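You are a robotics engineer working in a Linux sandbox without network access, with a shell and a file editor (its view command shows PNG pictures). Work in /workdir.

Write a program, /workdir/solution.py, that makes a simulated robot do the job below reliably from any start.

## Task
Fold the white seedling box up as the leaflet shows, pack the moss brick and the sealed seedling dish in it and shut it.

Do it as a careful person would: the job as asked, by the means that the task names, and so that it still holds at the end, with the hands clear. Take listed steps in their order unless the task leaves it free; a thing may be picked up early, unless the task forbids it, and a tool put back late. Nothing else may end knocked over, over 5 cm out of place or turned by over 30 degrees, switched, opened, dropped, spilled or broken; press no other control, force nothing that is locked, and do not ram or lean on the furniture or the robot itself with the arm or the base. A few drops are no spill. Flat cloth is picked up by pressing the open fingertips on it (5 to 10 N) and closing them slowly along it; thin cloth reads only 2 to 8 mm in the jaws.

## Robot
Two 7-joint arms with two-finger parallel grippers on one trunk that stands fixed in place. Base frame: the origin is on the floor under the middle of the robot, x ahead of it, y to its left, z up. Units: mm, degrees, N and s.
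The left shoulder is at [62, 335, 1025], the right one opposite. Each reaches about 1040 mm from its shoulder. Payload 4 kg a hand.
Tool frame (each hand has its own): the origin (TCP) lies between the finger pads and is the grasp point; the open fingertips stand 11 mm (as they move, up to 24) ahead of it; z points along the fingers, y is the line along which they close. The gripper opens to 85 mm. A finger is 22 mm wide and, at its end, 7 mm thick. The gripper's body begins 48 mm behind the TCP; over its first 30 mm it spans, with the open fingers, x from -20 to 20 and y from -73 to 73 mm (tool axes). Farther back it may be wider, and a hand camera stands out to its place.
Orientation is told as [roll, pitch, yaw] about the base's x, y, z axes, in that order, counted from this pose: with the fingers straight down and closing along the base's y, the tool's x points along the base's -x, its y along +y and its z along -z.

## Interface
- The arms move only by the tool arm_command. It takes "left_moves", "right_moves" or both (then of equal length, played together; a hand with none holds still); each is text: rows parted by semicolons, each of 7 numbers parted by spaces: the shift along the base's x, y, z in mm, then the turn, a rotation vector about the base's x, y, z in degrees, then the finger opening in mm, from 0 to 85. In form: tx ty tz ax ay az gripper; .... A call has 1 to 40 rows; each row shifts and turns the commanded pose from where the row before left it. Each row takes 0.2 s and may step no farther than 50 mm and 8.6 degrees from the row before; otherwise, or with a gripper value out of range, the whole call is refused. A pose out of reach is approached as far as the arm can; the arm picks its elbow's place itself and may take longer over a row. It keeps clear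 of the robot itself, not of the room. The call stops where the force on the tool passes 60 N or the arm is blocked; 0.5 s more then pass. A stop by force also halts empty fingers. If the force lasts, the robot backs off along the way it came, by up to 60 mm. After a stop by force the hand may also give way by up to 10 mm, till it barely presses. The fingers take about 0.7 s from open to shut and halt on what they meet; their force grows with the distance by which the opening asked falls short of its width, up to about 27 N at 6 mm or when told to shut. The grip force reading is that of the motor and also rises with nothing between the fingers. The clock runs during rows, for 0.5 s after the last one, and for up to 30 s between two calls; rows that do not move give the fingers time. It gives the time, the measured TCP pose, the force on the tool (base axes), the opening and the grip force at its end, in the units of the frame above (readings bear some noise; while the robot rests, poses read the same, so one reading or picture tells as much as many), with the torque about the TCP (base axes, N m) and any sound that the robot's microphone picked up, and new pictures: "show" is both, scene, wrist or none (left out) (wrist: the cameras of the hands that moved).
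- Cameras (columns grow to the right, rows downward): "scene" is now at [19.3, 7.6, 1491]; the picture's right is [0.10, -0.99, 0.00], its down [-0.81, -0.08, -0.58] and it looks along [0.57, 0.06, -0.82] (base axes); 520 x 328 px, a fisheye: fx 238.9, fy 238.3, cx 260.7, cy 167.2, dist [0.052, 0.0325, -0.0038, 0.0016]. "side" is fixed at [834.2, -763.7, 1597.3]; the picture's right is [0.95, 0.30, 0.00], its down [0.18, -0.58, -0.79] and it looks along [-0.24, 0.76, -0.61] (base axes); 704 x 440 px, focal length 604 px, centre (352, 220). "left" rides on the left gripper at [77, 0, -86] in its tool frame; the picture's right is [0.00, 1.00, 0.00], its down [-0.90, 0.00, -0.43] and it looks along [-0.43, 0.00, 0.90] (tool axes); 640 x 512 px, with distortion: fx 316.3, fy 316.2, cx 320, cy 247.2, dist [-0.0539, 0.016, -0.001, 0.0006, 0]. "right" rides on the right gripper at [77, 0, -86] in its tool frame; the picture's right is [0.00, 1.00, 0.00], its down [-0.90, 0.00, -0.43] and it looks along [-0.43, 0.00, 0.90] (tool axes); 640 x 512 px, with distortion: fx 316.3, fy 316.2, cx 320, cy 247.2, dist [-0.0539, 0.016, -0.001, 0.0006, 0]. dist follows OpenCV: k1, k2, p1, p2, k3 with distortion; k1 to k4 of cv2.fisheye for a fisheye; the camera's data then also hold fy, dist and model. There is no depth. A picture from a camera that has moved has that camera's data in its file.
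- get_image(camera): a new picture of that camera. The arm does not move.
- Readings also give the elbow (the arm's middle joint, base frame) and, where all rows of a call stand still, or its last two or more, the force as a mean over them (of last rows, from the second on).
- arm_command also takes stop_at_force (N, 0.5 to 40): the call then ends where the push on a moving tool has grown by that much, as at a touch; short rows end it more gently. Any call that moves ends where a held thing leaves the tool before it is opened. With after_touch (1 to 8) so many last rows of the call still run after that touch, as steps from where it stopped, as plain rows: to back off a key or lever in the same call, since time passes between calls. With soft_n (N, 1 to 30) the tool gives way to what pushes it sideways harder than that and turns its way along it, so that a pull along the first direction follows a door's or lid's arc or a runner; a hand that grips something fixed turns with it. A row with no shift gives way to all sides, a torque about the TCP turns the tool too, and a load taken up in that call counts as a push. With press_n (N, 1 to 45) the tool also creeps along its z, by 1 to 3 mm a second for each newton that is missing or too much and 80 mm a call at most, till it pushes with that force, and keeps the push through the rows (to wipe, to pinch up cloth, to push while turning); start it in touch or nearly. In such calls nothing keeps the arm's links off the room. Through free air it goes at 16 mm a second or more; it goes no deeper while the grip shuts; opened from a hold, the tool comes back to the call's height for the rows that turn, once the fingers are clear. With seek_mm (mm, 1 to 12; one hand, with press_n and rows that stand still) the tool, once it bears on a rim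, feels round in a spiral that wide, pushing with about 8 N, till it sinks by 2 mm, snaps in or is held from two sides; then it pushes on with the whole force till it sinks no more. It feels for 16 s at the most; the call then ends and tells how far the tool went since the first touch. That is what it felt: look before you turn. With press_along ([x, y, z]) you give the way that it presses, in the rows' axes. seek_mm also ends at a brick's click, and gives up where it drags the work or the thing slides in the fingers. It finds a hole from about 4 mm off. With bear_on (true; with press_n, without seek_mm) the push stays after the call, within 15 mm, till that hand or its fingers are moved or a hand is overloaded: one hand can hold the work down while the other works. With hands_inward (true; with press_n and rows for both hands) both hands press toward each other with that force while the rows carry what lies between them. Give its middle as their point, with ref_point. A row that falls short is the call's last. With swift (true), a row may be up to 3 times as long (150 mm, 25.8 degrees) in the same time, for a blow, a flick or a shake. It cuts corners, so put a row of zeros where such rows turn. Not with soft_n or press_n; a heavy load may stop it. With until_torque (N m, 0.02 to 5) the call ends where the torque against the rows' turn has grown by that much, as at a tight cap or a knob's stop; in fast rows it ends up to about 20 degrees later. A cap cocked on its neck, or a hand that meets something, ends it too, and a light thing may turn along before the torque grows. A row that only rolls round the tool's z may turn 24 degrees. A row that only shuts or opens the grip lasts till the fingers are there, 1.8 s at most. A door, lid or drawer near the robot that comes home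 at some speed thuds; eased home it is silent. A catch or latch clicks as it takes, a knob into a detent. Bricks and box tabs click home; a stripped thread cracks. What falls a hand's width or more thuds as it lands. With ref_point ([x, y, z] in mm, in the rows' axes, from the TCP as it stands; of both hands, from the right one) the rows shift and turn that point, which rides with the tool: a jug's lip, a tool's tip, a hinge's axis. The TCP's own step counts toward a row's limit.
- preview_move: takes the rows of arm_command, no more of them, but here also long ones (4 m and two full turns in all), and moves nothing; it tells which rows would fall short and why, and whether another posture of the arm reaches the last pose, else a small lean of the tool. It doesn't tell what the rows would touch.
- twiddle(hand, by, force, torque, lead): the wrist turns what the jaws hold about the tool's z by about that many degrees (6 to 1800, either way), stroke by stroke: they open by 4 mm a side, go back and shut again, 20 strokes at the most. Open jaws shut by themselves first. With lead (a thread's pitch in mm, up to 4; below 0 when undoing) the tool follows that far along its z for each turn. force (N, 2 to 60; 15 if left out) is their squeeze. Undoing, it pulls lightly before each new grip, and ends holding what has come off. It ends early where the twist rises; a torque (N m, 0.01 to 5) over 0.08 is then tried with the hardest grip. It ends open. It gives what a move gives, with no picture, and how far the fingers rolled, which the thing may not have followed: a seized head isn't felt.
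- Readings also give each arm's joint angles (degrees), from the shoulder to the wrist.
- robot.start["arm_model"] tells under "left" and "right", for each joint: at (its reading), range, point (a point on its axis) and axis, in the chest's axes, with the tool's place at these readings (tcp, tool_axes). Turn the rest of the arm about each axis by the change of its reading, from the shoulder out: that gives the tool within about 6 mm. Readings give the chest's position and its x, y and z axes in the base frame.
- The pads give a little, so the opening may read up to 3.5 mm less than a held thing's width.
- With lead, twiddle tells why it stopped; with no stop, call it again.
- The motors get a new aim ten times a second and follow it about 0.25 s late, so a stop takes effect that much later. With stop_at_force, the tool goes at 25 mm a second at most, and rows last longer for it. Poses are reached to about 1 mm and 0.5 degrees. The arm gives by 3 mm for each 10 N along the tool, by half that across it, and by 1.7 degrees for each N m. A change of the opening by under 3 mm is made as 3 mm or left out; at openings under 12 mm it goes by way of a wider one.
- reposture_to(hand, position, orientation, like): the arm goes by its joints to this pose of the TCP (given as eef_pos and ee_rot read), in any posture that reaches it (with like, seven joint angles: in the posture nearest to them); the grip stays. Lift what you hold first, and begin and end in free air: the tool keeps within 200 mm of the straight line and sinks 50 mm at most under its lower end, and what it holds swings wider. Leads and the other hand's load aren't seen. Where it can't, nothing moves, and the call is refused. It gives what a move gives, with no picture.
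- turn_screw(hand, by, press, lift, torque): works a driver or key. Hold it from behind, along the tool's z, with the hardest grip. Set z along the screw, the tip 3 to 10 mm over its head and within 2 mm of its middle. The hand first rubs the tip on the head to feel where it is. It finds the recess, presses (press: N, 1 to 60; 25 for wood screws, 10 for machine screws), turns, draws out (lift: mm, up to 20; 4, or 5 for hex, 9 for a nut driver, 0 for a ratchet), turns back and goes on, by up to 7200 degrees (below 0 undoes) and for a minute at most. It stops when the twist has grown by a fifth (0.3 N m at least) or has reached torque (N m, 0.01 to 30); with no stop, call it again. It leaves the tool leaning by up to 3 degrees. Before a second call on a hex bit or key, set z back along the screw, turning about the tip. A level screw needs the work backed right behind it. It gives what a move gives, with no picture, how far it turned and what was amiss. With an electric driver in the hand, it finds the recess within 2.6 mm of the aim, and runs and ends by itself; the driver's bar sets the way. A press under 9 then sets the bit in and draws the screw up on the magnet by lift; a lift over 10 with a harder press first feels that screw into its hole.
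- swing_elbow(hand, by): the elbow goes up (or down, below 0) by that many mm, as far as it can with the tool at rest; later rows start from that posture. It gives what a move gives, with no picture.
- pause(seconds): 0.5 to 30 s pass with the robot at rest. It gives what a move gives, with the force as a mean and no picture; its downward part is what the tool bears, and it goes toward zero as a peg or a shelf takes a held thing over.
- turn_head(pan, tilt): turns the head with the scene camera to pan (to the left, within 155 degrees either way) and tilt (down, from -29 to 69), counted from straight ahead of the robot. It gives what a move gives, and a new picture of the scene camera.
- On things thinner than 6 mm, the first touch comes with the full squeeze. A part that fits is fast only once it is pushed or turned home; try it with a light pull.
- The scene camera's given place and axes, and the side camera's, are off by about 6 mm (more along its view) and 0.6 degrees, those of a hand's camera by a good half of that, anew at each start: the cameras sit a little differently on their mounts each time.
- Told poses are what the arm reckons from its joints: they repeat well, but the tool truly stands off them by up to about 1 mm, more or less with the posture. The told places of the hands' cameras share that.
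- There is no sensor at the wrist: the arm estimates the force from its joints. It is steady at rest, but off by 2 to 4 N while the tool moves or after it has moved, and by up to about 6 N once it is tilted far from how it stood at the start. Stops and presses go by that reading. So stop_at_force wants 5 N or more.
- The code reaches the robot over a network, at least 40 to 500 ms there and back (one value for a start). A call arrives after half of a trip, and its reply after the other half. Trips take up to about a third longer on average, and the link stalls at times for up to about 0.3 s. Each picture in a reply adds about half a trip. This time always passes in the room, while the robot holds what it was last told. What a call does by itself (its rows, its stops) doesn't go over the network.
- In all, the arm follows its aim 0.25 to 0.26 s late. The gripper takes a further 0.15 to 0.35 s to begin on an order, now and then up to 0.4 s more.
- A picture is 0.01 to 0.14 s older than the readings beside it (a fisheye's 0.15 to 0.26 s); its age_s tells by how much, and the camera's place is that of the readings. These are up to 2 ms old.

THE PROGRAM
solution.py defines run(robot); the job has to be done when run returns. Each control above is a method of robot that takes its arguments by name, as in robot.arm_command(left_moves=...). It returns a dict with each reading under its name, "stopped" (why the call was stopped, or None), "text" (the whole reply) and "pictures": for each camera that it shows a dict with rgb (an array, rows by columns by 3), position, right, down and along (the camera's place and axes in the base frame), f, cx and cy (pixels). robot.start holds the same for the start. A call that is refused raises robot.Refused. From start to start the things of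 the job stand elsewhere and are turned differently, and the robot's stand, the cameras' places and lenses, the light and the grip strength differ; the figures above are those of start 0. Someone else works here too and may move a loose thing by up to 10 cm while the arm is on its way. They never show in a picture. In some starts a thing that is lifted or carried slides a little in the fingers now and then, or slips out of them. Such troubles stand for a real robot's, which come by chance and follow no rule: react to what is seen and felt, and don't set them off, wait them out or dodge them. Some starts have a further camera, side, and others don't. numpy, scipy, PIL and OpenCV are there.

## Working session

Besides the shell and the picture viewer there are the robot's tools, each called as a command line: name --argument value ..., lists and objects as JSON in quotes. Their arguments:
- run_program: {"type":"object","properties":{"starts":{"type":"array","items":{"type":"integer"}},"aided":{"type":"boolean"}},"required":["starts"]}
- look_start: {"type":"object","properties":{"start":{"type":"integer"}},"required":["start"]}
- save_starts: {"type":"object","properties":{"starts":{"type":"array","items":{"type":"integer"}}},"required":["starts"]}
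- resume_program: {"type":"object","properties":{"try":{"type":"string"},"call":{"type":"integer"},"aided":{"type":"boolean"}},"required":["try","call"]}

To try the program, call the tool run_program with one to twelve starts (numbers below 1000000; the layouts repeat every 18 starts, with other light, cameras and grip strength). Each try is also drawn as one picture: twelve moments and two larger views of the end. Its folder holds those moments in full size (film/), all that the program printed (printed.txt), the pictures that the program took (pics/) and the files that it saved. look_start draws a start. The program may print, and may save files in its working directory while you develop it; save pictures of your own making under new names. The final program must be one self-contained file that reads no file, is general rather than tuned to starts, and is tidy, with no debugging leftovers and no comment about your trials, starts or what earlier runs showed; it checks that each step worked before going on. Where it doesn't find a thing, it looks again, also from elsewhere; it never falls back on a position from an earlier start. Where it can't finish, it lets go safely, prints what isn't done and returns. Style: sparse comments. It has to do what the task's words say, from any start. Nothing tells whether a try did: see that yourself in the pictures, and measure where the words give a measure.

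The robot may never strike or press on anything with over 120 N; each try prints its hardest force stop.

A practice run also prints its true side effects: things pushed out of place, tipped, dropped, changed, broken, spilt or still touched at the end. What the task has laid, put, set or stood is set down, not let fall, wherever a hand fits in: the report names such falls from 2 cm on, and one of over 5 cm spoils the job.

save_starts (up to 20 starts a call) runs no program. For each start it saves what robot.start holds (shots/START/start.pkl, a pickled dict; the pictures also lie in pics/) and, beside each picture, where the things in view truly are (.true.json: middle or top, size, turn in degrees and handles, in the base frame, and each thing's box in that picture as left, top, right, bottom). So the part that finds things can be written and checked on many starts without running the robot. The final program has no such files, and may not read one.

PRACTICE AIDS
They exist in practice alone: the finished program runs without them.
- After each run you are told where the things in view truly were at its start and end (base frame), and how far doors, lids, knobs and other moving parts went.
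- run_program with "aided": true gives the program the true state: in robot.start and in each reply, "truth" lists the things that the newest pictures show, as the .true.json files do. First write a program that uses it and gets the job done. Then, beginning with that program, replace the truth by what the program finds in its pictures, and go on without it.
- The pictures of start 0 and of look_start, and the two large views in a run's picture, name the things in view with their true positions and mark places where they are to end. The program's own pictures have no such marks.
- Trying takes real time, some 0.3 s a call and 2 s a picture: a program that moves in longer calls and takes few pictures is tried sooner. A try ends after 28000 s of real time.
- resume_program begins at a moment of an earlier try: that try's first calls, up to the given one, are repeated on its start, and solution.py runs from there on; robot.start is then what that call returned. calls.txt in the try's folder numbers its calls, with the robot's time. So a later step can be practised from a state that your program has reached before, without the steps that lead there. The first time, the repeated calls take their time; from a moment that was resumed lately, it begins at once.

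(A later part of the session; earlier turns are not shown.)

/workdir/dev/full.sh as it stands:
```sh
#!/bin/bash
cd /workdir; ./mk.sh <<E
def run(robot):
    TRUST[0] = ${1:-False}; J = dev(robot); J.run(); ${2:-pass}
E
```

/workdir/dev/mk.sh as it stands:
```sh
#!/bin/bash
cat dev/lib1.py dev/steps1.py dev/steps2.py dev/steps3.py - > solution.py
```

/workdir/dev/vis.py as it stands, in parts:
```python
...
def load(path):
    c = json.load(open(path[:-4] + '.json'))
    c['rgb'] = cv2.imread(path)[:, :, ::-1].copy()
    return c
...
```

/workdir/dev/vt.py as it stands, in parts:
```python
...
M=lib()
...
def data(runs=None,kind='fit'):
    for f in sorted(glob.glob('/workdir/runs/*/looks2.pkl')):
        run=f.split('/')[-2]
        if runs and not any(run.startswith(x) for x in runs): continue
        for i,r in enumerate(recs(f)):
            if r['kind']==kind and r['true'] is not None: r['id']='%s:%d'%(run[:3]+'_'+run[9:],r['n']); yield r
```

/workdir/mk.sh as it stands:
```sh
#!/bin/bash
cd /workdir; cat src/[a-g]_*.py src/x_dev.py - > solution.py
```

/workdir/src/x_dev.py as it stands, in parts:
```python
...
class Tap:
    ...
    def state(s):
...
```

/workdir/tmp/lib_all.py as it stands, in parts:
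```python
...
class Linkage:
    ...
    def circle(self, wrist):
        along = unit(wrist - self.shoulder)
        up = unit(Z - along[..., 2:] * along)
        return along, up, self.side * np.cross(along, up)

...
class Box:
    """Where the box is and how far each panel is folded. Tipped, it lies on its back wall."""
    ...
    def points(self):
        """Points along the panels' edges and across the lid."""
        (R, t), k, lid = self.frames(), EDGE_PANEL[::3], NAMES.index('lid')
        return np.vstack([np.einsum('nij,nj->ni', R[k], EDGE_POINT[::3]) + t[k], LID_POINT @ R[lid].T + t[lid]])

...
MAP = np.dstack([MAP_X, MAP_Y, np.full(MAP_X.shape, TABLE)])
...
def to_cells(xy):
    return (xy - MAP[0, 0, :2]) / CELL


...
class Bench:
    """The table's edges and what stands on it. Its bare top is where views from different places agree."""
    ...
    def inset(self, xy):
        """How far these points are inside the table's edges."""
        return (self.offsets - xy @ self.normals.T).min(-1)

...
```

resume_program --try "runs/123_start22" --call 166 --aided true

```text
start 22: the program ran to its end; ended at 462 s after 39 calls; force stops 0; side effects: none; picture: runs/151_start22/film.png
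truly, at the start (base frame, mm): white seedling box middle [535.0, -4.0, 741.0], turned -8.0 degrees; moss brick middle [497.0, -197.0, 748.0], turned -144.0 degrees; white seedling box inside top [536.0, -2.0, 743.0], turned -8.0 degrees; sealed seedling dish middle [643.0, -217.0, 748.0], turned 85.0 degrees; white seedling box lid middle [559.0, 164.0, 741.0], turned to -0.0 degrees (shut 90.0, open 0.0); white seedling box back wall middle [547.0, 83.0, 741.0], turned to -0.0 degrees (shut 90.0, open 0.0); white seedling box left lid wing middle [463.0, 180.0, 741.0], turned to 0.0 degrees (shut 90.0, open 0.0); white seedling box left back ear middle [441.0, 97.0, 741.0], turned to 0.0 degrees (shut 90.0, open 0.0); white seedling box lid flap middle [569.0, 241.0, 741.0], turned to 0.0 degrees (shut 90.0, open 0.0); white seedling box right lid wing middle [655.0, 153.0, 741.0], turned to 0.0 degrees (shut 90.0, open 0.0); white seedling box right back ear middle [653.0, 67.0, 741.0], turned to 0.0 degrees (shut 90.0, open 0.0); white seedling box left side middle [429.0, 11.0, 741.0], turned to 0.0 degrees (shut 90.0, open 0.0); white seedling box right side middle [641.0, -18.0, 741.0], turned to 0.0 degrees (shut 90.0, open 0.0); box leaflet middle [779.0, 263.0, 873.0], turned -47.0 degrees; white seedling box front wall middle [523.0, -90.0, 741.0], turned to -0.0 degrees (shut 90.0, open 0.0); white seedling box left front ear middle [417.0, -77.0, 741.0], turned to -0.0 degrees (shut 90.0, open 0.0)
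truly, at the end (base frame, mm): white seedling box middle [505.0, 32.0, 742.0], turned -40.0 degrees; moss brick middle [497.0, -197.0, 748.0], turned -144.0 degrees; white seedling box inside top [506.0, 33.0, 743.0], turned -40.0 degrees; sealed seedling dish middle [643.0, -217.0, 748.0], turned 85.0 degrees; white seedling box wall top middle [464.0, -17.0, 782.0], turned to 92.6 degrees (shut 90.0, open 0.0); white seedling box right front ear middle [511.0, -56.0, 761.0], turned to 89.5 degrees (shut 90.0, open 0.0); white seedling box left side middle [439.0, 87.0, 762.0], turned to 91.9 degrees (shut 90.0, open 0.0); white seedling box inner wall middle [467.0, -14.0, 762.0], turned to 86.4 degrees (shut 90.0, open 0.0); white seedling box front wall middle [462.0, -20.0, 762.0], turned to 89.3 degrees (shut 90.0, open 0.0); white seedling box right side middle [571.0, -23.0, 762.0], turned to 91.9 degrees (shut 90.0, open 0.0); white seedling box left back ear middle [498.0, 121.0, 761.0], turned to 87.0 degrees (shut 90.0, open 0.0); white seedling box right back ear middle [594.0, 41.0, 761.0], turned to 86.7 degrees (shut 90.0, open 0.0); white seedling box back wall middle [561.0, 99.0, 742.0], turned to -0.1 degrees (shut 90.0, open 0.0); white seedling box left lid wing middle [541.0, 226.0, 742.0], turned to 0.0 degrees (shut 90.0, open 0.0); white seedling box lid middle [614.0, 162.0, 742.0], turned to 0.1 degrees (shut 90.0, open 0.0); white seedling box right lid wing middle [690.0, 101.0, 742.0], turned to 0.0 degrees (shut 90.0, open 0.0)
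truly, parts that move: white seedling box lid turns from 90 (shut) to 0 (open) degrees: -0 at the start, -0.2 to 0.1 on the way, 0.1 at the end; white seedling box back wall turns from 90 (shut) to 0 (open) degrees: -0 at the start, -0.7 to 0.3 on the way, -0.1 at the end; white seedling box left lid wing turns from 90 (shut) to 0 (open) degrees: 0 at the start, 0 to 0 on the way, 0 at the end; white seedling box left back ear turns from 90 (shut) to 0 (open) degrees: 0 at the start, -74.5 to 87.3 on the way, 87 at the end; white seedling box lid flap turns from 90 (shut) to 0 (open) degrees: 0 at the start, 0 to 0 on the way, 0 at the end; white seedling box right lid wing turns from 90 (shut) to 0 (open) degrees: 0 at the start, 0 to 0 on the way, 0 at the end; white seedling box right back ear turns from 90 (shut) to 0 (open) degrees: 0 at the start, -74.6 to 87 on the way, 86.7 at the end; white seedling box left side turns from 90 (shut) to 0 (open) degrees: 0 at the start, 0 to 159.3 on the way, 91.9 at the end
  4 @502,34,-40 FRO 52 INN 76 lbe 87 lfe 88 ls 92 rbe 87 rfe 88 rs 92 TOP 39
   11 wipe r [ 27.  -65.9  37.9] [ 0.2 -0.4  1.9] g 65.9 
   13 straddle r [ 27.8 -61.9  19. ] [0.8 3.4 1.1] g 16.3 @503,32,-40 FRO 89 INN 116 TOP 50
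   15 squeezed r [ 27.9 -64.1  18.9] [ 0.  -2.1  1.4] g 9.3 INN 122 TOP 57
   21 press r [ 29.2 -62.8  17.6] [  2.6 -13.7  44.9] g 9.3 INN 111 TOP 70
   23 press r [ 29.3 -62.8  17.5] [ 4.6 -0.4  2. ] g 9.3 @505,32,-40 
   26 eased r [ 27.5 -63.   16. ] [ 1.1 -0.9  0.6] g 14.1 INN 106 TOP 73
  !! 28 heard: click, click
   29 press r [ 27.6 -62.4  12.3] [  0.9 -13.7  45.1] g 9.6 INN 87 TOP 94
   31 press r [ 27.6 -62.6  12.3] [3.2 0.3 2.3] g 9.6 
   33 eased l [-52.9 -61.1  44. ] [-1.7  1.2  5.1] g 0.0
```

```bash
cd /workdir; dev/full.sh True
```

```text
(no output)
```

run_program --starts '[53,47,39,40]' --aided true

```text
start 53: the program ran to its end; ended at 775 s after 298 calls; force stops 0; side effects: none; picture: runs/152_start53/film.png
truly, at the start (base frame, mm): white seedling box middle [589.0, 48.0, 741.0], turned -42.0 degrees; moss brick middle [714.0, -130.0, 748.0], turned 172.0 degrees; white seedling box inside top [590.0, 49.0, 743.0], turned -42.0 degrees; sealed seedling dish middle [581.0, -163.0, 748.0], turned -62.0 degrees; white seedling box left back ear middle [567.0, 183.0, 741.0], turned to 0.0 degrees (shut 90.0, open 0.0); white seedling box left lid wing middle [631.0, 241.0, 741.0], turned to 0.0 degrees (shut 90.0, open 0.0); white seedling box left side middle [509.0, 119.0, 741.0], turned to 0.0 degrees (shut 90.0, open 0.0); white seedling box back wall middle [647.0, 113.0, 741.0], turned to -0.0 degrees (shut 90.0, open 0.0); white seedling box lid middle [701.0, 174.0, 741.0], turned to -0.0 degrees (shut 90.0, open 0.0); white seedling box lid flap middle [753.0, 232.0, 741.0], turned to 0.0 degrees (shut 90.0, open 0.0); white seedling box inner wall middle [499.0, -53.0, 741.0], turned to 0.0 degrees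 (shut 90.0, open 0.0); white seedling box right front ear middle [610.0, -90.0, 741.0], turned to -0.0 degrees (shut 90.0, open 0.0); white seedling box left front ear middle [450.0, 53.0, 741.0], turned to -0.0 degrees (shut 90.0, open 0.0); white seedling box wall top middle [515.0, -35.0, 741.0], turned to -0.0 degrees (shut 90.0, open 0.0); box leaflet middle [831.0, 365.0, 873.0], turned -45.0 degrees; white seedling box front wall middle [531.0, -17.0, 741.0], turned to -0.0 degrees (shut 90.0, open 0.0)
truly, at the end (base frame, mm): white seedling box middle [429.0, 87.0, 741.0], turned -49.0 degrees; moss brick middle [413.0, 108.0, 751.0], turned -49.0 degrees; white seedling box inside top [430.0, 88.0, 743.0], turned -49.0 degrees; sealed seedling dish middle [456.0, 58.0, 751.0], turned -51.0 degrees; white seedling box left back ear middle [436.0, 176.0, 761.0], turned to 89.4 degrees (shut 90.0, open 0.0); white seedling box left lid wing middle [380.0, 150.0, 768.0], turned to 99.2 degrees (shut 90.0, open 0.0); white seedling box left side middle [373.0, 152.0, 762.0], turned to 91.4 degrees (shut 90.0, open 0.0); white seedling box back wall middle [480.0, 131.0, 762.0], turned to 86.9 degrees (shut 90.0, open 0.0); white seedling box lid middle [434.0, 92.0, 783.0], turned to 92.9 degrees (shut 90.0, open 0.0); white seedling box left front ear middle [341.0, 91.0, 761.0], turned to 89.5 degrees (shut 90.0, open 0.0); white seedling box right back ear middle [518.0, 81.0, 762.0], turned to 89.3 degrees (shut 90.0, open 0.0); white seedling box wall top middle [381.0, 45.0, 782.0], turned to 91.3 degrees (shut 90.0, open 0.0); white seedling box lid flap middle [387.0, 51.0, 767.0], turned to 86.3 degrees (shut 90.0, open 0.0)
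truly, parts that move: white seedling box left back ear turns from 90 (shut) to 0 (open) degrees: 0 at the start, -78.3 to 111.8 on the way, 89.4 at the end; white seedling box left lid wing turns from 90 (shut) to 0 (open) degrees: 0 at the start, 0 to 172 on the way, 99.2 at the end; white seedling box left side turns from 90 (shut) to 0 (open) degrees: 0 at the start, 0 to 160.5 on the way, 91.4 at the end; white seedling box back wall turns from 90 (shut) to 0 (open) degrees: -0 at the start, -0.5 to 90.6 on the way, 86.9 at the end; white seedling box lid turns from 90 (shut) to 0 (open) degrees: -0 at the start, -0.1 to 92.9 on the way, 92.9 at the end; white seedling box lid flap turns from 90 (shut) to 0 (open) degrees: 0 at the start, 0 to 101.4 on the way, 86.3 at the end; white seedling box inner wall turns from 90 (shut) to 0 (open) degrees: 0 at the start, 0 to 138.9 on the way, 87.8 at the end; white seedling box right front ear turns from 90 (shut) to 0 (open) degrees: -0 at the start, -75 to 110 on the way, 89.5 at the end
survey [588.9  47.5 -41.8] [-0.1 -0.5  0.2] [0. 2.] [1. 3.]
  27 @515,8,-42 
27 fold_side r
  43 @517,5,-42 rbe -42 rfe -42 rs 94
54 fold_side l
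  70 @532,93,-85 lbe -44 lfe -44 ls 95 rs 91
70 fold_ears r
  87 @534,90,-85 rbe 87 rfe 86
87 fold_ears l
  104 @537,95,-85 lbe 87 lfe 86 ls 92
104 raise_front r
  122 @539,94,-85 FRO 32 INN 31
122 roll_front r
  !! 140 heard: click, click
  147 FRO 89 INN 86 lfe 90 rfe 90 TOP 93
157 raise_back r
  171 @429,88,-75 BAC 34
171 fold_wing r
  187 rw 100
187 fold_wing l
  203 lw 100
203 fold_flap r
  219 @431,90,-75 FLA 46
219 set_tray_down r
234 pack 
   right 0.0 129.7546949165252 -10
   237 moss brick [ 715.5 -129.5  172. ] 0.76 off [1.5 0.5] 0 z 8
   250 moss brick [416.6 111.4 130. ] 0.67 off [0.6 0.4] 0 z 11
250 pack 
   right 300.0 -50.217056830481624 0
   253 seedling dish [ 582.5 -163.     0. ] 0.54 off [1.5 0. ] 62 z 8
   266 seedling dish [457.7  62.1   0. ] 0.32 off [-0.3  1.1] 52 z 11
266 shut_lid r
  292 @429,87,-49 BAC 87 FLA 86 lbe 89 LID 93 rbe 89
The box is folded, packed and shut.

start 47: the program ran to its end; ended at 876 s after 313 calls; force stops 0; side effects: none; picture: runs/152_start47/film.png
truly, at the start (base frame, mm): white seedling box middle [498.0, 238.0, 741.0], turned -63.0 degrees; moss brick middle [588.0, 35.0, 748.0], turned 18.0 degrees; white seedling box inside top [499.0, 239.0, 743.0], turned -63.0 degrees; sealed seedling dish middle [785.0, 162.0, 748.0], turned -120.0 degrees; white seedling box left back ear middle [525.0, 373.0, 741.0], turned to 0.0 degrees (shut 90.0, open 0.0); white seedling box left side middle [448.0, 333.0, 741.0], turned to 0.0 degrees (shut 90.0, open 0.0); white seedling box left lid wing middle [605.0, 403.0, 741.0], turned to 0.0 degrees (shut 90.0, open 0.0); white seedling box left front ear middle [370.0, 292.0, 741.0], turned to -0.0 degrees (shut 90.0, open 0.0); white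 seedling box back wall middle [575.0, 278.0, 741.0], turned to -0.0 degrees (shut 90.0, open 0.0); white seedling box lid middle [648.0, 316.0, 741.0], turned to -0.0 degrees (shut 90.0, open 0.0); white seedling box front wall middle [420.0, 198.0, 741.0], turned to -0.0 degrees (shut 90.0, open 0.0); box leaflet middle [771.0, 498.0, 873.0], turned -45.0 degrees; white seedling box wall top middle [399.0, 186.0, 741.0], turned to -0.0 degrees (shut 90.0, open 0.0); white seedling box lid flap middle [717.0, 352.0, 741.0], turned to 0.0 degrees (shut 90.0, open 0.0); white seedling box inner wall middle [378.0, 176.0, 741.0], turned to 0.0 degrees (shut 90.0, open 0.0); white seedling box right back ear middle [624.0, 183.0, 741.0], turned to 0.0 degrees (shut 90.0, open 0.0)
truly, at the end (base frame, mm): white seedling box middle [429.0, 170.0, 741.0], turned -49.0 degrees; moss brick middle [413.0, 191.0, 751.0], turned 131.0 degrees; white seedling box inside top [430.0, 171.0, 743.0], turned -49.0 degrees; sealed seedling dish middle [457.0, 140.0, 751.0], turned -149.0 degrees; white seedling box left back ear middle [436.0, 259.0, 761.0], turned to 89.4 degrees (shut 90.0, open 0.0); white seedling box left lid wing middle [380.0, 233.0, 767.0], turned to 99.5 degrees (shut 90.0, open 0.0); white seedling box left side middle [373.0, 235.0, 762.0], turned to 91.6 degrees (shut 90.0, open 0.0); white seedling box back wall middle [480.0, 214.0, 762.0], turned to 87.0 degrees (shut 90.0, open 0.0); white seedling box lid middle [435.0, 175.0, 782.0], turned to 93.2 degrees (shut 90.0, open 0.0); white seedling box wall top middle [381.0, 128.0, 782.0], turned to 91.4 degrees (shut 90.0, open 0.0); white seedling box right back ear middle [518.0, 164.0, 762.0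], turned to 89.3 degrees (shut 90.0, open 0.0); white seedling box lid flap middle [387.0, 134.0, 766.0], turned to 86.1 degrees (shut 90.0, open 0.0); white seedling box inner wall middle [384.0, 131.0, 762.0], turned to 87.7 degrees (shut 90.0, open 0.0); white seedling box front wall middle [379.0, 126.0, 762.0], turned to 89.3 degrees (shut 90.0, open 0.0); white seedling box right lid wing middle [485.0, 113.0, 767.0], turned to 99.2 degrees (shut 90.0, open 0.0); white seedling box right side middle [486.0, 105.0, 762.0], turned to 90.1 degrees (shut 90.0, open 0.0)
truly, parts that move: white seedling box left back ear turns from 90 (shut) to 0 (open) degrees: 0 at the start, -78.6 to 113.2 on the way, 89.4 at the end; white seedling box left side turns from 90 (shut) to 0 (open) degrees: 0 at the start, 0 to 160.6 on the way, 91.6 at the end; white seedling box left lid wing turns from 90 (shut) to 0 (open) degrees: 0 at the start, 0 to 172 on the way, 99.5 at the end; white seedling box left front ear turns from 90 (shut) to 0 (open) degrees: -0 at the start, -78.7 to 110.7 on the way, 89.5 at the end; white seedling box back wall turns from 90 (shut) to 0 (open) degrees: -0 at the start, -0.4 to 90.6 on the way, 87 at the end; white seedling box lid turns from 90 (shut) to 0 (open) degrees: -0 at the start, -0.1 to 93.2 on the way, 93.2 at the end; white seedling box front wall turns from 90 (shut) to 0 (open) degrees: -0 at the start, -0 to 90.8 on the way, 89.3 at the end; white seedling box wall top turns from 90 (shut) to 0 (open) degrees: -0 at the start, -0 to 94.5 on the way, 91.4 at the end
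survey [498.1 237.3 -62.7] [ 0.1 -0.7  0.3] [-2.  1.] [-3. -2.]
  27 @439,190,-62 
27 fold_side r
  43 rbe -43 rfe -43 rs 94
53 fold_side l
  69 @503,224,-80 lbe -44 lfe -44 ls 95 rs 92
69 fold_ears r
  86 @505,222,-80 rbe 87 rfe 86
86 fold_ears l
  103 @507,228,-80 lbe 87 lfe 86 ls 92
103 raise_front r
  121 @509,227,-80 FRO 34 INN 30 TOP 4
121 roll_front r
  !! 141 heard: click, click
  148 FRO 89 INN 86 lfe 90 rfe 90 TOP 93
158 raise_back r
  172 @432,170,-80 BAC 34
172 fold_wing r
  188 rw 100
188 fold_wing l
  204 @434,171,-80 lw 100
204 fold_flap r
  !! 216 left hand out of reach, approached as far as the arm can: row 2 (row 2: joint 4 at its end (1 is at the shoulder); short by 5.0 mm and 1.0 degrees)
Setback: a pose is out of reach
  STOP 218 stopped in row 4 (right hand): the held thing left the tool; the commanded pose is now the
  234 @437,174,-80 FLA 45
234 set_tray_down r
249 pack 
   left 192.0 -50.471599942123646 10
   252 moss brick [589.   34.5  18. ] 0.76 off [ 1.  -0.5] 0 z 8
   265 moss brick [417.5 193.  130. ] 0.65 off [ 1.5 -0. ] 0 z 11
265 pack 
   left 340.0 -50.41669403420872 -10
   268 seedling dish [786. 161.   0.] 0.70 off [ 1. -1.] -60 z 8
   281 seedling dish [459.2 140.4   0. ] 0.53 off [ 1.2 -0.6] -30 z 11
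281 shut_lid r
  308 @429,170,-49 BAC 87 FLA 86 lbe 89 LID 93 rbe 89
The box is folded, packed and shut.

start 39: the program ran to its end; ended at 789 s after 333 calls; force stops 0; side effects: none; picture: runs/152_start39/film.png
truly, at the start (base frame, mm): white seedling box middle [434.0, 136.0, 741.0], turned -75.0 degrees; moss brick middle [615.0, -51.0, 748.0], turned -32.0 degrees; white seedling box inside top [436.0, 136.0, 743.0], turned -75.0 degrees; sealed seedling dish middle [743.0, 52.0, 748.0], turned -26.0 degrees; white seedling box left lid wing middle [574.0, 274.0, 741.0], turned to 0.0 degrees (shut 90.0, open 0.0); white seedling box left back ear middle [490.0, 261.0, 741.0], turned to 0.0 degrees (shut 90.0, open 0.0); box leaflet middle [764.0, 398.0, 873.0], turned -49.0 degrees; red vent plug middle [693.0, -134.0, 750.0], turned 135.0 degrees; white seedling box lid middle [597.0, 180.0, 741.0], turned to -0.0 degrees (shut 90.0, open 0.0); white seedling box left side middle [406.0, 239.0, 741.0], turned to 0.0 degrees (shut 90.0, open 0.0); white seedling box back wall middle [518.0, 158.0, 741.0], turned to -0.0 degrees (shut 90.0, open 0.0); white seedling box lid flap middle [672.0, 200.0, 741.0], turned to 0.0 degrees (shut 90.0, open 0.0); red vent plug middle [739.0, -180.0, 750.0], turned 135.0 degrees; white seedling box right side middle [462.0, 32.0, 741.0], turned to 0.0 degrees (shut 90.0, open 0.0); white seedling box right front ear middle [376.0, 9.0, 741.0], turned to -0.0 degrees (shut 90.0, open 0.0); orange float middle [760.0, -258.0, 773.0], turned 135.0 degrees
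truly, at the end (base frame, mm): white seedling box middle [425.0, 88.0, 741.0], turned -49.0 degrees; moss brick middle [406.0, 113.0, 751.0], turned -49.0 degrees; white seedling box inside top [427.0, 89.0, 743.0], turned -49.0 degrees; sealed seedling dish middle [454.0, 56.0, 751.0], turned -59.0 degrees; white seedling box left back ear middle [433.0, 176.0, 761.0], turned to 89.4 degrees (shut 90.0, open 0.0); white seedling box left lid wing middle [377.0, 151.0, 767.0], turned to 98.3 degrees (shut 90.0, open 0.0); white seedling box left side middle [369.0, 153.0, 762.0], turned to 91.6 degrees (shut 90.0, open 0.0); white seedling box back wall middle [477.0, 132.0, 762.0], turned to 86.9 degrees (shut 90.0, open 0.0); white seedling box lid middle [431.0, 92.0, 782.0], turned to 93.1 degrees (shut 90.0, open 0.0); white seedling box left front ear middle [338.0, 92.0, 761.0], turned to 89.5 degrees (shut 90.0, open 0.0); box leaflet middle [775.0, 408.0, 873.0], turned -46.0 degrees; white seedling box right back ear middle [515.0, 81.0, 762.0], turned to 89.3 degrees (shut 90.0, open 0.0); white seedling box wall top middle [377.0, 46.0, 782.0], turned to 90.9 degrees (shut 90.0, open 0.0); white seedling box lid flap middle [383.0, 52.0, 766.0], turned to 86.1 degrees (shut 90.0, open 0.0); white seedling box inner wall middle [380.0, 49.0, 762.0], turned to 88.1 degrees (shut 90.0, open 0.0)
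truly, parts that move: white seedling box left lid wing turns from 90 (shut) to 0 (open) degrees: 0 at the start, 0 to 172 on the way, 98.3 at the end; white seedling box left back ear turns from 90 (shut) to 0 (open) degrees: 0 at the start, -77.5 to 113 on the way, 89.4 at the end; white seedling box lid turns from 90 (shut) to 0 (open) degrees: -0 at the start, -0.8 to 93.1 on the way, 93.1 at the end; white seedling box left side turns from 90 (shut) to 0 (open) degrees: 0 at the start, 0 to 160.2 on the way, 91.6 at the end; white seedling box back wall turns from 90 (shut) to 0 (open) degrees: -0 at the start, -1.6 to 90.6 on the way, 86.9 at the end; white seedling box lid flap turns from 90 (shut) to 0 (open) degrees: 0 at the start, 0 to 103.5 on the way, 86.1 at the end; white seedling box right side turns from 90 (shut) to 0 (open) degrees: 0 at the start, 0 to 160 on the way, 90.6 at the end; white seedling box right front ear turns from 90 (shut) to 0 (open) degrees: -0 at the start, -76.6 to 111.1 on the way, 89.5 at the end
survey [434.1 135.4 -75.1] [ 0.1 -0.6 -0.1] [-1. -1.] [-5.  0.]
18 fold_side r
  34 @434,135,-75 rbe -43 rfe -43 rs 94
44 fold_side l
  60 @511,171,-80 lbe -43 lfe -43 ls 94 rs 91
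60 fold_ears r
  77 @512,168,-80 rbe 87 rfe 87
77 fold_ears l
  94 @514,173,-80 lbe 87 lfe 86 ls 92
94 raise_front r
  112 @516,173,-81 FRO 35 INN 29
112 roll_front r
  !! 140 heard: click, click
  147 @518,172,-80 FRO 89 INN 86 lfe 90 rfe 90 TOP 93
157 raise_back r
  171 @429,89,-75 BAC 34
171 fold_wing r
  187 rw 98
187 fold_wing l
  203 lw 99
203 fold_flap r
  219 @431,90,-75 FLA 44
219 set_tray_down r
  227  | off [-0.4  5.2  0.4]
  234  | off [-2.5  3.7 -0.1]
234 pack 
   right 144.0 129.92491127026113 -10
   237 moss brick [615.5 -50.5 148. ] 0.81 off [0.5 0.5] 0 z 8
   250 moss brick [410.1 114.4 130. ] 0.60 off [0.1 1.4] 0 z 11
250 pack 
   left 340.0 -50.16114388080666 -10
   253 seedling dish [749.  52.   0.] 0.63 off [6. 0.] 26 z 8
   259 seedling dish [759.5  27.    0. ] 0.01 off [77.5 43. ] 29 z 8
   271 seedling dish [682.5 -14.5   0. ] 0.62 off [0.5 1.5] 29 z 8
Setback: the seedling dish was not where it had been
  286 @429,88,-50 
286 pack 
   right 160.0 129.96341210467523 10
   289 seedling dish [679.5 -17.    0. ] 0.87 off [-2.5 -1. ] 29 z 8
   302 seedling dish [455.   56.3   0. ] 0.37 off [-2.   0.3] 59 z 11
302 shut_lid r
  328 @425,88,-49 BAC 87 FLA 86 INN 88 lbe 89 LID 93 rbe 89 TOP 91
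The box is folded, packed and shut.

start 40: the program ran to its end; ended at 800 s after 336 calls; force stops 0; side effects: none; picture: runs/152_start40/film.png
truly, at the start (base frame, mm): white seedling box middle [535.0, -4.0, 741.0], turned -8.0 degrees; moss brick middle [497.0, -197.0, 748.0], turned -144.0 degrees; white seedling box inside top [536.0, -2.0, 743.0], turned -8.0 degrees; sealed seedling dish middle [643.0, -217.0, 748.0], turned 85.0 degrees; white seedling box left back ear middle [441.0, 97.0, 741.0], turned to 0.0 degrees (shut 90.0, open 0.0); white seedling box left side middle [429.0, 11.0, 741.0], turned to 0.0 degrees (shut 90.0, open 0.0); white seedling box back wall middle [547.0, 83.0, 741.0], turned to -0.0 degrees (shut 90.0, open 0.0); white seedling box left lid wing middle [463.0, 180.0, 741.0], turned to 0.0 degrees (shut 90.0, open 0.0); white seedling box left front ear middle [417.0, -77.0, 741.0], turned to -0.0 degrees (shut 90.0, open 0.0); white seedling box lid middle [559.0, 164.0, 741.0], turned to -0.0 degrees (shut 90.0, open 0.0); white seedling box front wall middle [523.0, -90.0, 741.0], turned to -0.0 degrees (shut 90.0, open 0.0); white seedling box wall top middle [520.0, -114.0, 741.0], turned to -0.0 degrees (shut 90.0, open 0.0); white seedling box right back ear middle [653.0, 67.0, 741.0], turned to 0.0 degrees (shut 90.0, open 0.0); white seedling box right side middle [641.0, -18.0, 741.0], turned to 0.0 degrees (shut 90.0, open 0.0); white seedling box inner wall middle [517.0, -137.0, 741.0], turned to 0.0 degrees (shut 90.0, open 0.0); white seedling box lid flap middle [569.0, 241.0, 741.0], turned to 0.0 degrees (shut 90.0, open 0.0)
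truly, at the end (base frame, mm): white seedling box middle [419.0, 29.0, 741.0], turned -50.0 degrees; moss brick middle [399.0, 55.0, 751.0], turned 130.0 degrees; white seedling box inside top [421.0, 30.0, 743.0], turned -50.0 degrees; sealed seedling dish middle [447.0, 1.0, 751.0], turned 55.0 degrees; white seedling box left back ear middle [427.0, 118.0, 761.0], turned to 89.4 degrees (shut 90.0, open 0.0); white seedling box left lid wing middle [371.0, 93.0, 768.0], turned to 98.1 degrees (shut 90.0, open 0.0); white seedling box left side middle [364.0, 94.0, 762.0], turned to 91.4 degrees (shut 90.0, open 0.0); red vent plug middle [693.0, -276.0, 750.0], turned 135.0 degrees; white seedling box back wall middle [471.0, 73.0, 762.0], turned to 86.9 degrees (shut 90.0, open 0.0); white seedling box lid middle [425.0, 33.0, 783.0], turned to 92.8 degrees (shut 90.0, open 0.0); box leaflet middle [779.0, 263.0, 873.0], turned -47.0 degrees
truly, parts that move: white seedling box left back ear turns from 90 (shut) to 0 (open) degrees: 0 at the start, -75.9 to 114.1 on the way, 89.4 at the end; white seedling box left side turns from 90 (shut) to 0 (open) degrees: 0 at the start, 0 to 159.8 on the way, 91.4 at the end; white seedling box back wall turns from 90 (shut) to 0 (open) degrees: -0 at the start, -0.5 to 90.6 on the way, 86.9 at the end; white seedling box left lid wing turns from 90 (shut) to 0 (open) degrees: 0 at the start, 0 to 172 on the way, 98.1 at the end; white seedling box left front ear turns from 90 (shut) to 0 (open) degrees: -0 at the start, -76 to 108.9 on the way, 89.5 at the end; white seedling box lid turns from 90 (shut) to 0 (open) degrees: -0 at the start, -0.1 to 92.8 on the way, 92.8 at the end; white seedling box front wall turns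 from 90 (shut) to 0 (open) degrees: -0 at the start, -0 to 90.9 on the way, 89.3 at the end; white seedling box wall top turns from 90 (shut) to 0 (open) degrees: -0 at the start, -0 to 94.3 on the way, 90.6 at the end
survey [535.1  -4.5  -7.9] [ 0.1 -0.5  0.1] [-3.  1.] [-1.  1.]
  26 @529,15,-8 
26 fold_side l
  42 @531,16,-8 lbe -42 lfe -42 ls 94
62 fold_side r
  78 @513,17,-90 rbe -43 rfe -43 rs 94
78 fold_ears r
  95 @515,14,-90 rbe 87 rfe 86 rs 92
95 fold_ears l
  112 @516,18,-89 lbe 87 lfe 86
112 raise_front r
  130 @518,17,-89 FRO 33 INN 28 ls 91 TOP 3
130 roll_front r
  STOP 140 stopped in row 25 (right hand): the held thing left the tool; the commanded pose is now th
  !! 149 heard: click, click
  156 @520,17,-89 FRO 89 INN 86 lfe 90 rfe 90 TOP 93
166 raise_back r
  180 @421,30,-75 BAC 34
180 fold_wing r
  196 rw 5
196 fold_wing r
  212 rw 98
212 fold_wing l
  228 lw 99
228 fold_flap r
  !! 240 left hand out of reach, approached as far as the arm can: row 2 (row 2: joint 4 at its end (1 is at the shoulder); short by 3.0 mm and 1.0 degrees)
Setback: a pose is out of reach
  STOP 242 stopped in row 3 (right hand): the held thing left the tool; the commanded pose is now the
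  258 FLA 44
258 set_tray_down r
  266  | off [-1.   4.1  0.2]
273 pack 
   right 36.0 -50.5002552537876 0
   276 moss brick [ 498.5 -196.    36. ] 0.74 off [1.5 1. ] 0 z 8
   289 moss brick [402.3  56.1 130. ] 0.57 off [ 1.3 -0.9] 0 z 11
289 pack 
   right 340.0 -50.45845074837959 0
   292 seedling dish [ 642.5 -218.     0. ] 0.62 off [-0.5 -1. ] -85 z 8
   305 seedling dish [452.   -2.1   0. ] 0.34 off [ 4.  -3.1] -54 z 11
305 shut_lid r
  331 @419,29,-50 BAC 87 FLA 86 INN 89 lbe 89 LID 93 rbe 89 TOP 91
The box is folded, packed and shut.
```

View /workdir/runs/152_start39/film.png

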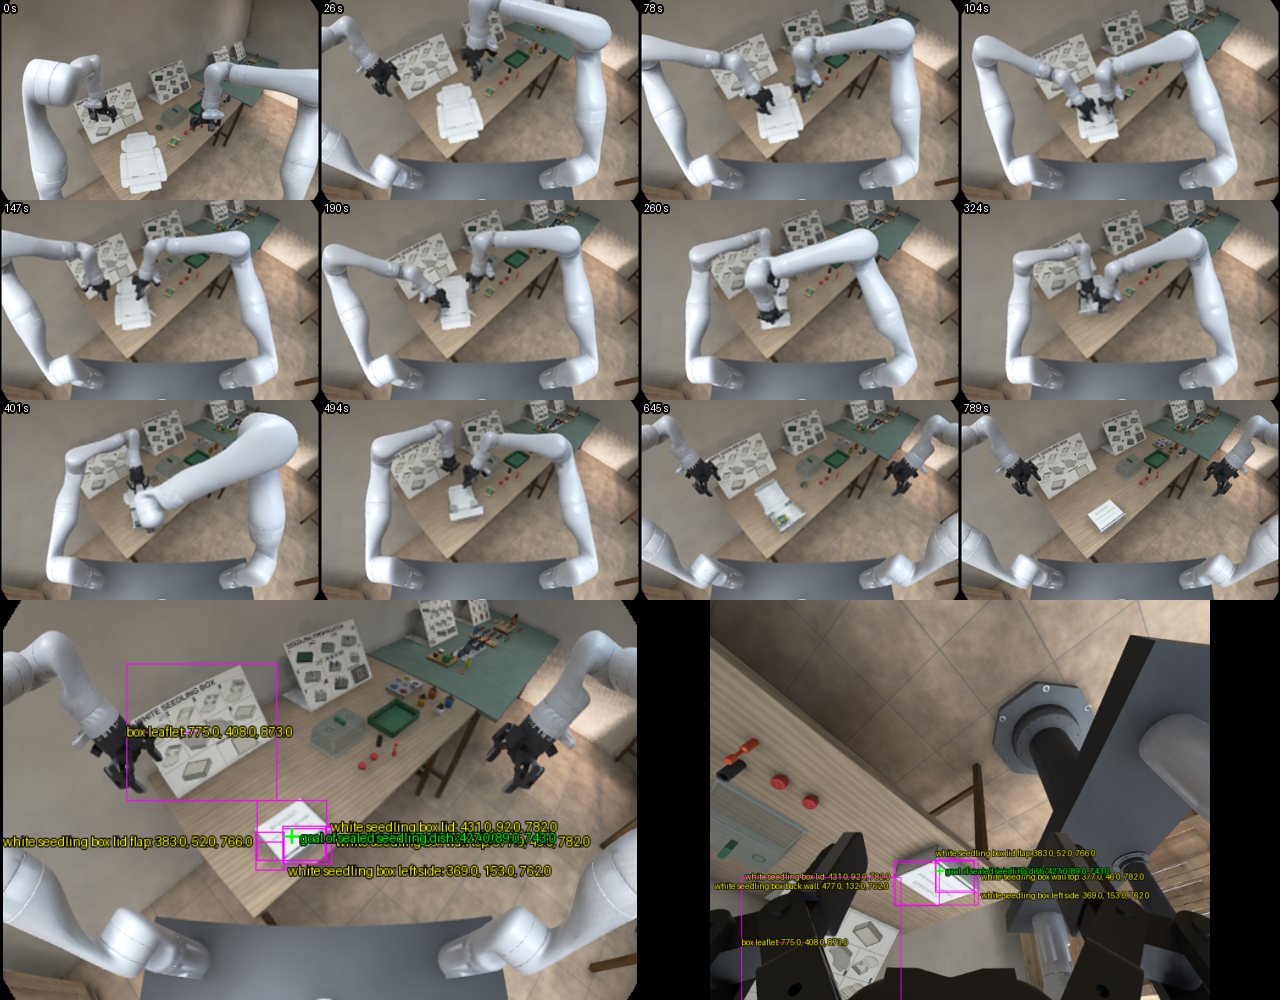

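```bash
cd /workdir; ls runs/152_start39/film | head -20; python3 - <<'E'
import cv2,glob,numpy as np
fs=sorted(glob.glob('runs/152_start39/film/*'))
ims=[cv2.imread(f) for f in fs[:12]]
print([i.shape for i in ims][:2])
s=ims[0].shape[1]/320
cr=[cv2.resize(i[int(20*s):int(130*s),int(50*s):int(190*s)],(420,330)) for i in ims]
cv2.imwrite('tmp/a.png',np.vstack([np.hstack(cr[k:k+4]) for k in (0,4,8)]))
E
```

```text
00_0s.png
01_26s.png
02_78s.png
03_104s.png
04_147s.png
05_190s.png
06_260s.png
07_324s.png
08_401s.png
09_494s.png
10_645s.png
11_789s.png
[(400, 640, 3), (400, 640, 3)]
```

View /workdir/tmp/a.png

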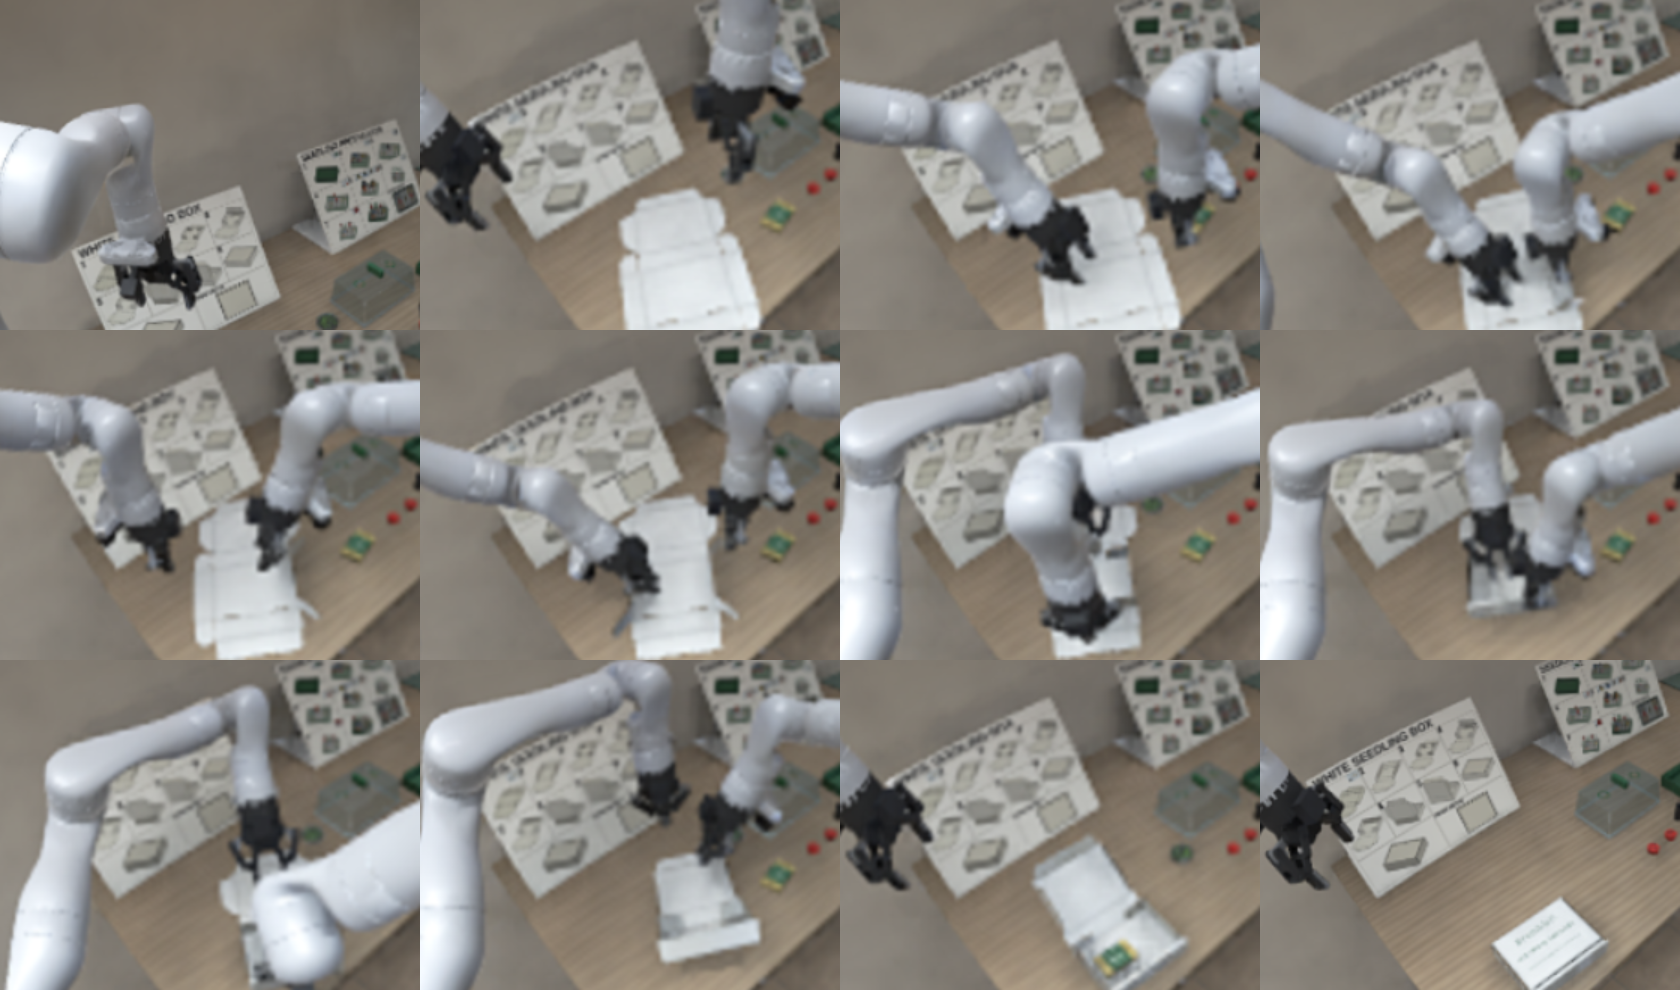

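```bash
cd /workdir; cat dev/vt.py | head -40; ls dev
```

```text
import sys,glob,time,pickle; sys.path.insert(0,'/workdir/dev')
from sv import *
M=lib()
def sh(k): return ''.join(x[0] for x in k.split()) if ' ' in k else k[:3].upper()
def views(r):
    V=[]
    for v in r['views']:
        p=dict(v['picture']); p['rgb']=cv2.imdecode(p['rgb'],1); V.append(M.View(v['name'],p,v['spheres'],r['mounts'][v['name']]))
    return V
def data(runs=None,kind='fit'):
    for f in sorted(glob.glob('/workdir/runs/*/looks2.pkl')):
        run=f.split('/')[-2]
        if runs and not any(run.startswith(x) for x in runs): continue
        for i,r in enumerate(recs(f)):
            if r['kind']==kind and r['true'] is not None: r['id']='%s:%d'%(run[:3]+'_'+run[9:],r['n']); yield r
ed.py
full.sh
kin.py
lib0.py
lib1.py
mk.sh
mock.py
res.sh
roll.sh
src_bak1
src_bak2
src_bak3
src_bak4
src_bak5
src_bak6
st.py
steps1.py
steps2.py
steps3.py
sv.py
va.py
vf.py
view.py
vis.py
vp.py
vs.py
vt.py
```

```bash
cd /workdir; cat dev/sv.py; cat > dev/bm.py <<'E'
import sys; sys.path.insert(0,'/workdir/dev')
from vt import *
def bench_pic(run, boxes=(), leaf=None):
    S=pickle.load(open(f'/workdir/runs/{run}/state.pkl','rb'))
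    B=M.Bench.__new__(M.Bench); B.__dict__.update(S['bench'])
    f=sorted(glob.glob(f'/workdir/runs/{run}/pics/*scene.json'))
    room=B.room; im=cv2.applyColorMap(np.uint8(room.clip(0,100)*2.5),cv2.COLORMAP_VIRIDIS); im[room==0]=(0,0,160)
    im[np.abs(B.inset(M.MAP[...,:2]))<2.5]=255
    im=cv2.resize(im,None,fx=3,fy=3,interpolation=cv2.INTER_NEAREST)
    def px(xy): return tuple(np.int32(M.to_cells(np.array(xy))[::-1]*3+1))
    for b in boxes:
        for p in b.points(): cv2.circle(im,px(p[:2]),1,(255,255,255),-1)
    for p in leaf or []: cv2.circle(im,px(p),4,(0,255,255),-1)
    return im[::-1,::-1]
if __name__=='__main__':
    run=sys.argv[1]; R=list(data([run]))
    bs=[M.Box(*r['true']) for r in R if r['n'] in map(int,sys.argv[2:])]
    cv2.imwrite('/workdir/tmp/a.png',bench_pic(run,bs))
E
python3 dev/bm.py 152_start39 60; cat shots/3/pics/000_scene.true.json 2>/dev/null | python3 -c "
import json,sys
for t in json.load(sys.stdin):
    if 'leaf' in t['name']: print(t)"
```

```text
import pickle,cv2,numpy as np,glob,re
def survey(n):
    f=sorted(glob.glob(f'/workdir/runs/*_start{n}/survey.pkl'))[-1]
    P=pickle.load(open(f,'rb'))
    for p in P: p['rgb']=cv2.imdecode(p['rgb'],1)
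    return P
def recs(f):
    with open(f,'rb') as f:
        while True:
            try: yield pickle.load(f)
            except EOFError: return
def sheet(ims,cols,w,name):
    ims=[cv2.resize(i,(w,int(w*ims[-1].shape[0]/ims[-1].shape[1])),interpolation=cv2.INTER_AREA) for i in ims]
    ims=[np.dstack([i]*3) if i.ndim==2 else i for i in ims]
    while len(ims)%cols: ims.append(ims[0]*0)
    cv2.imwrite('/workdir/tmp/'+name,np.vstack([np.hstack(ims[i:i+cols]) for i in range(0,len(ims),cols)])[:,:,::-1])
def lib():
    import types
    src=''.join(open(f).read() for f in sorted(glob.glob('/workdir/src/[a-g]_*.py')))
    open('/workdir/tmp/lib_all.py','w').write(src)
    import sys; sys.path.insert(0,'/workdir/tmp'); import lib_all; return lib_all
TRUE={0:(496,175,-43),1:(604,85,77),2:(450,-210,-100),3:(434,136,-75),4:(535,-4,-8),5:(435,-34,-76),6:(493,127,106),7:(413,76,-58),8:(419,98,-78),9:(417,98,-89),10:(423,139,-52),11:(498,238,-63),12:(451,204,-21),13:(478,129,-78),14:(516,142,-24),15:(420,136,-107),16:(383,-232,-115),17:(589,48,-42)}
SURV=[19,20,22,24,7,29,12,33,16]
def arms_of(M,n):
    class R: pass
    r=R(); r.start=pickle.load(open(f'/workdir/shots/{n%18}/start.pkl','rb')); return M.Arms(r)
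def survey_views(M,n):
    A=arms_of(M,n); V=[]
    for p in survey(n):
        S=[]
        for h in M.SIDE:
            sh,e,w=np.c_[A.linkage[h].forward(p['joints'][h])[2][1::2],[60,60,55]]
            S+=[M.hand_spheres(M.Pose(*p['hands'][h])),np.linspace(sh,e,7),np.linspace(e,w,6)]
        V.append(M.View(p['name'],p,np.vstack(S)))
    return V
def draw(M,view,box,s=1,reach=1.5):
    im=cv2.resize(view.picture['rgb'],None,fx=s,fy=s,interpolation=cv2.INTER_CUBIC)
    e=M.edges_in(view,box)
    if len(e.pixels):
        q,f=view.edge_near(e.pixels,e.outward,max(1.5,reach*view.scale(M.middle(box))))
        for p,ok in zip(e.pixels,f): cv2.circle(im,tuple(np.round(((p+.5)*s-.5)*16).astype(int)),22,(0,200,0) if ok else (255,0,0),-1,cv2.LINE_AA,4)
    return im
np.set_printoptions(precision=2,suppress=True,linewidth=200)
def calibrated(M,n):
    V=survey_views(M,n); f=f'/workdir/tmp/cal{n}.pkl'
    import os
    if not os.path.exists(f):
        mounts={k:np.zeros(6) for k in ('left','right','scene')}
        b=M.refine(V[:1]+V[3:],M.Box(TRUE[n%18]),mounts,(14,8,4,2)); pickle.dump((mounts,b.place),open(f,'wb'))
    mounts,pl=pickle.load(open(f,'rb'))
    for v in V: v.remount(mounts[v.name])
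    return V,M.Box(pl)
def up(im): return np.ascontiguousarray(im[::-1,::-1])
def job_from(M,run,n,k=-1):
    class R:
        class Refused(Exception): pass
    r=R(); r.start=pickle.load(open(f'/workdir/shots/{n%18}/start.pkl','rb')); J=M.Job(r); E=J.eyes
    S=pickle.load(open(f'/workdir/runs/{run}/state.pkl','rb')); E.mounts=S['mounts']; E.bench=M.Bench.__new__(M.Bench); E.bench.__dict__.update(S['bench'])
    E.spots={i:S['spots'][i.name] for i in (M.BRICK,M.DISH)}
    return JTraceback (most recent call last):
  File "<string>", line 4, in <module>
    if 'leaf' in t['name']: print(t)
                 ~^^^^^^^^
TypeError: string indices must be integers, not 'str'
```

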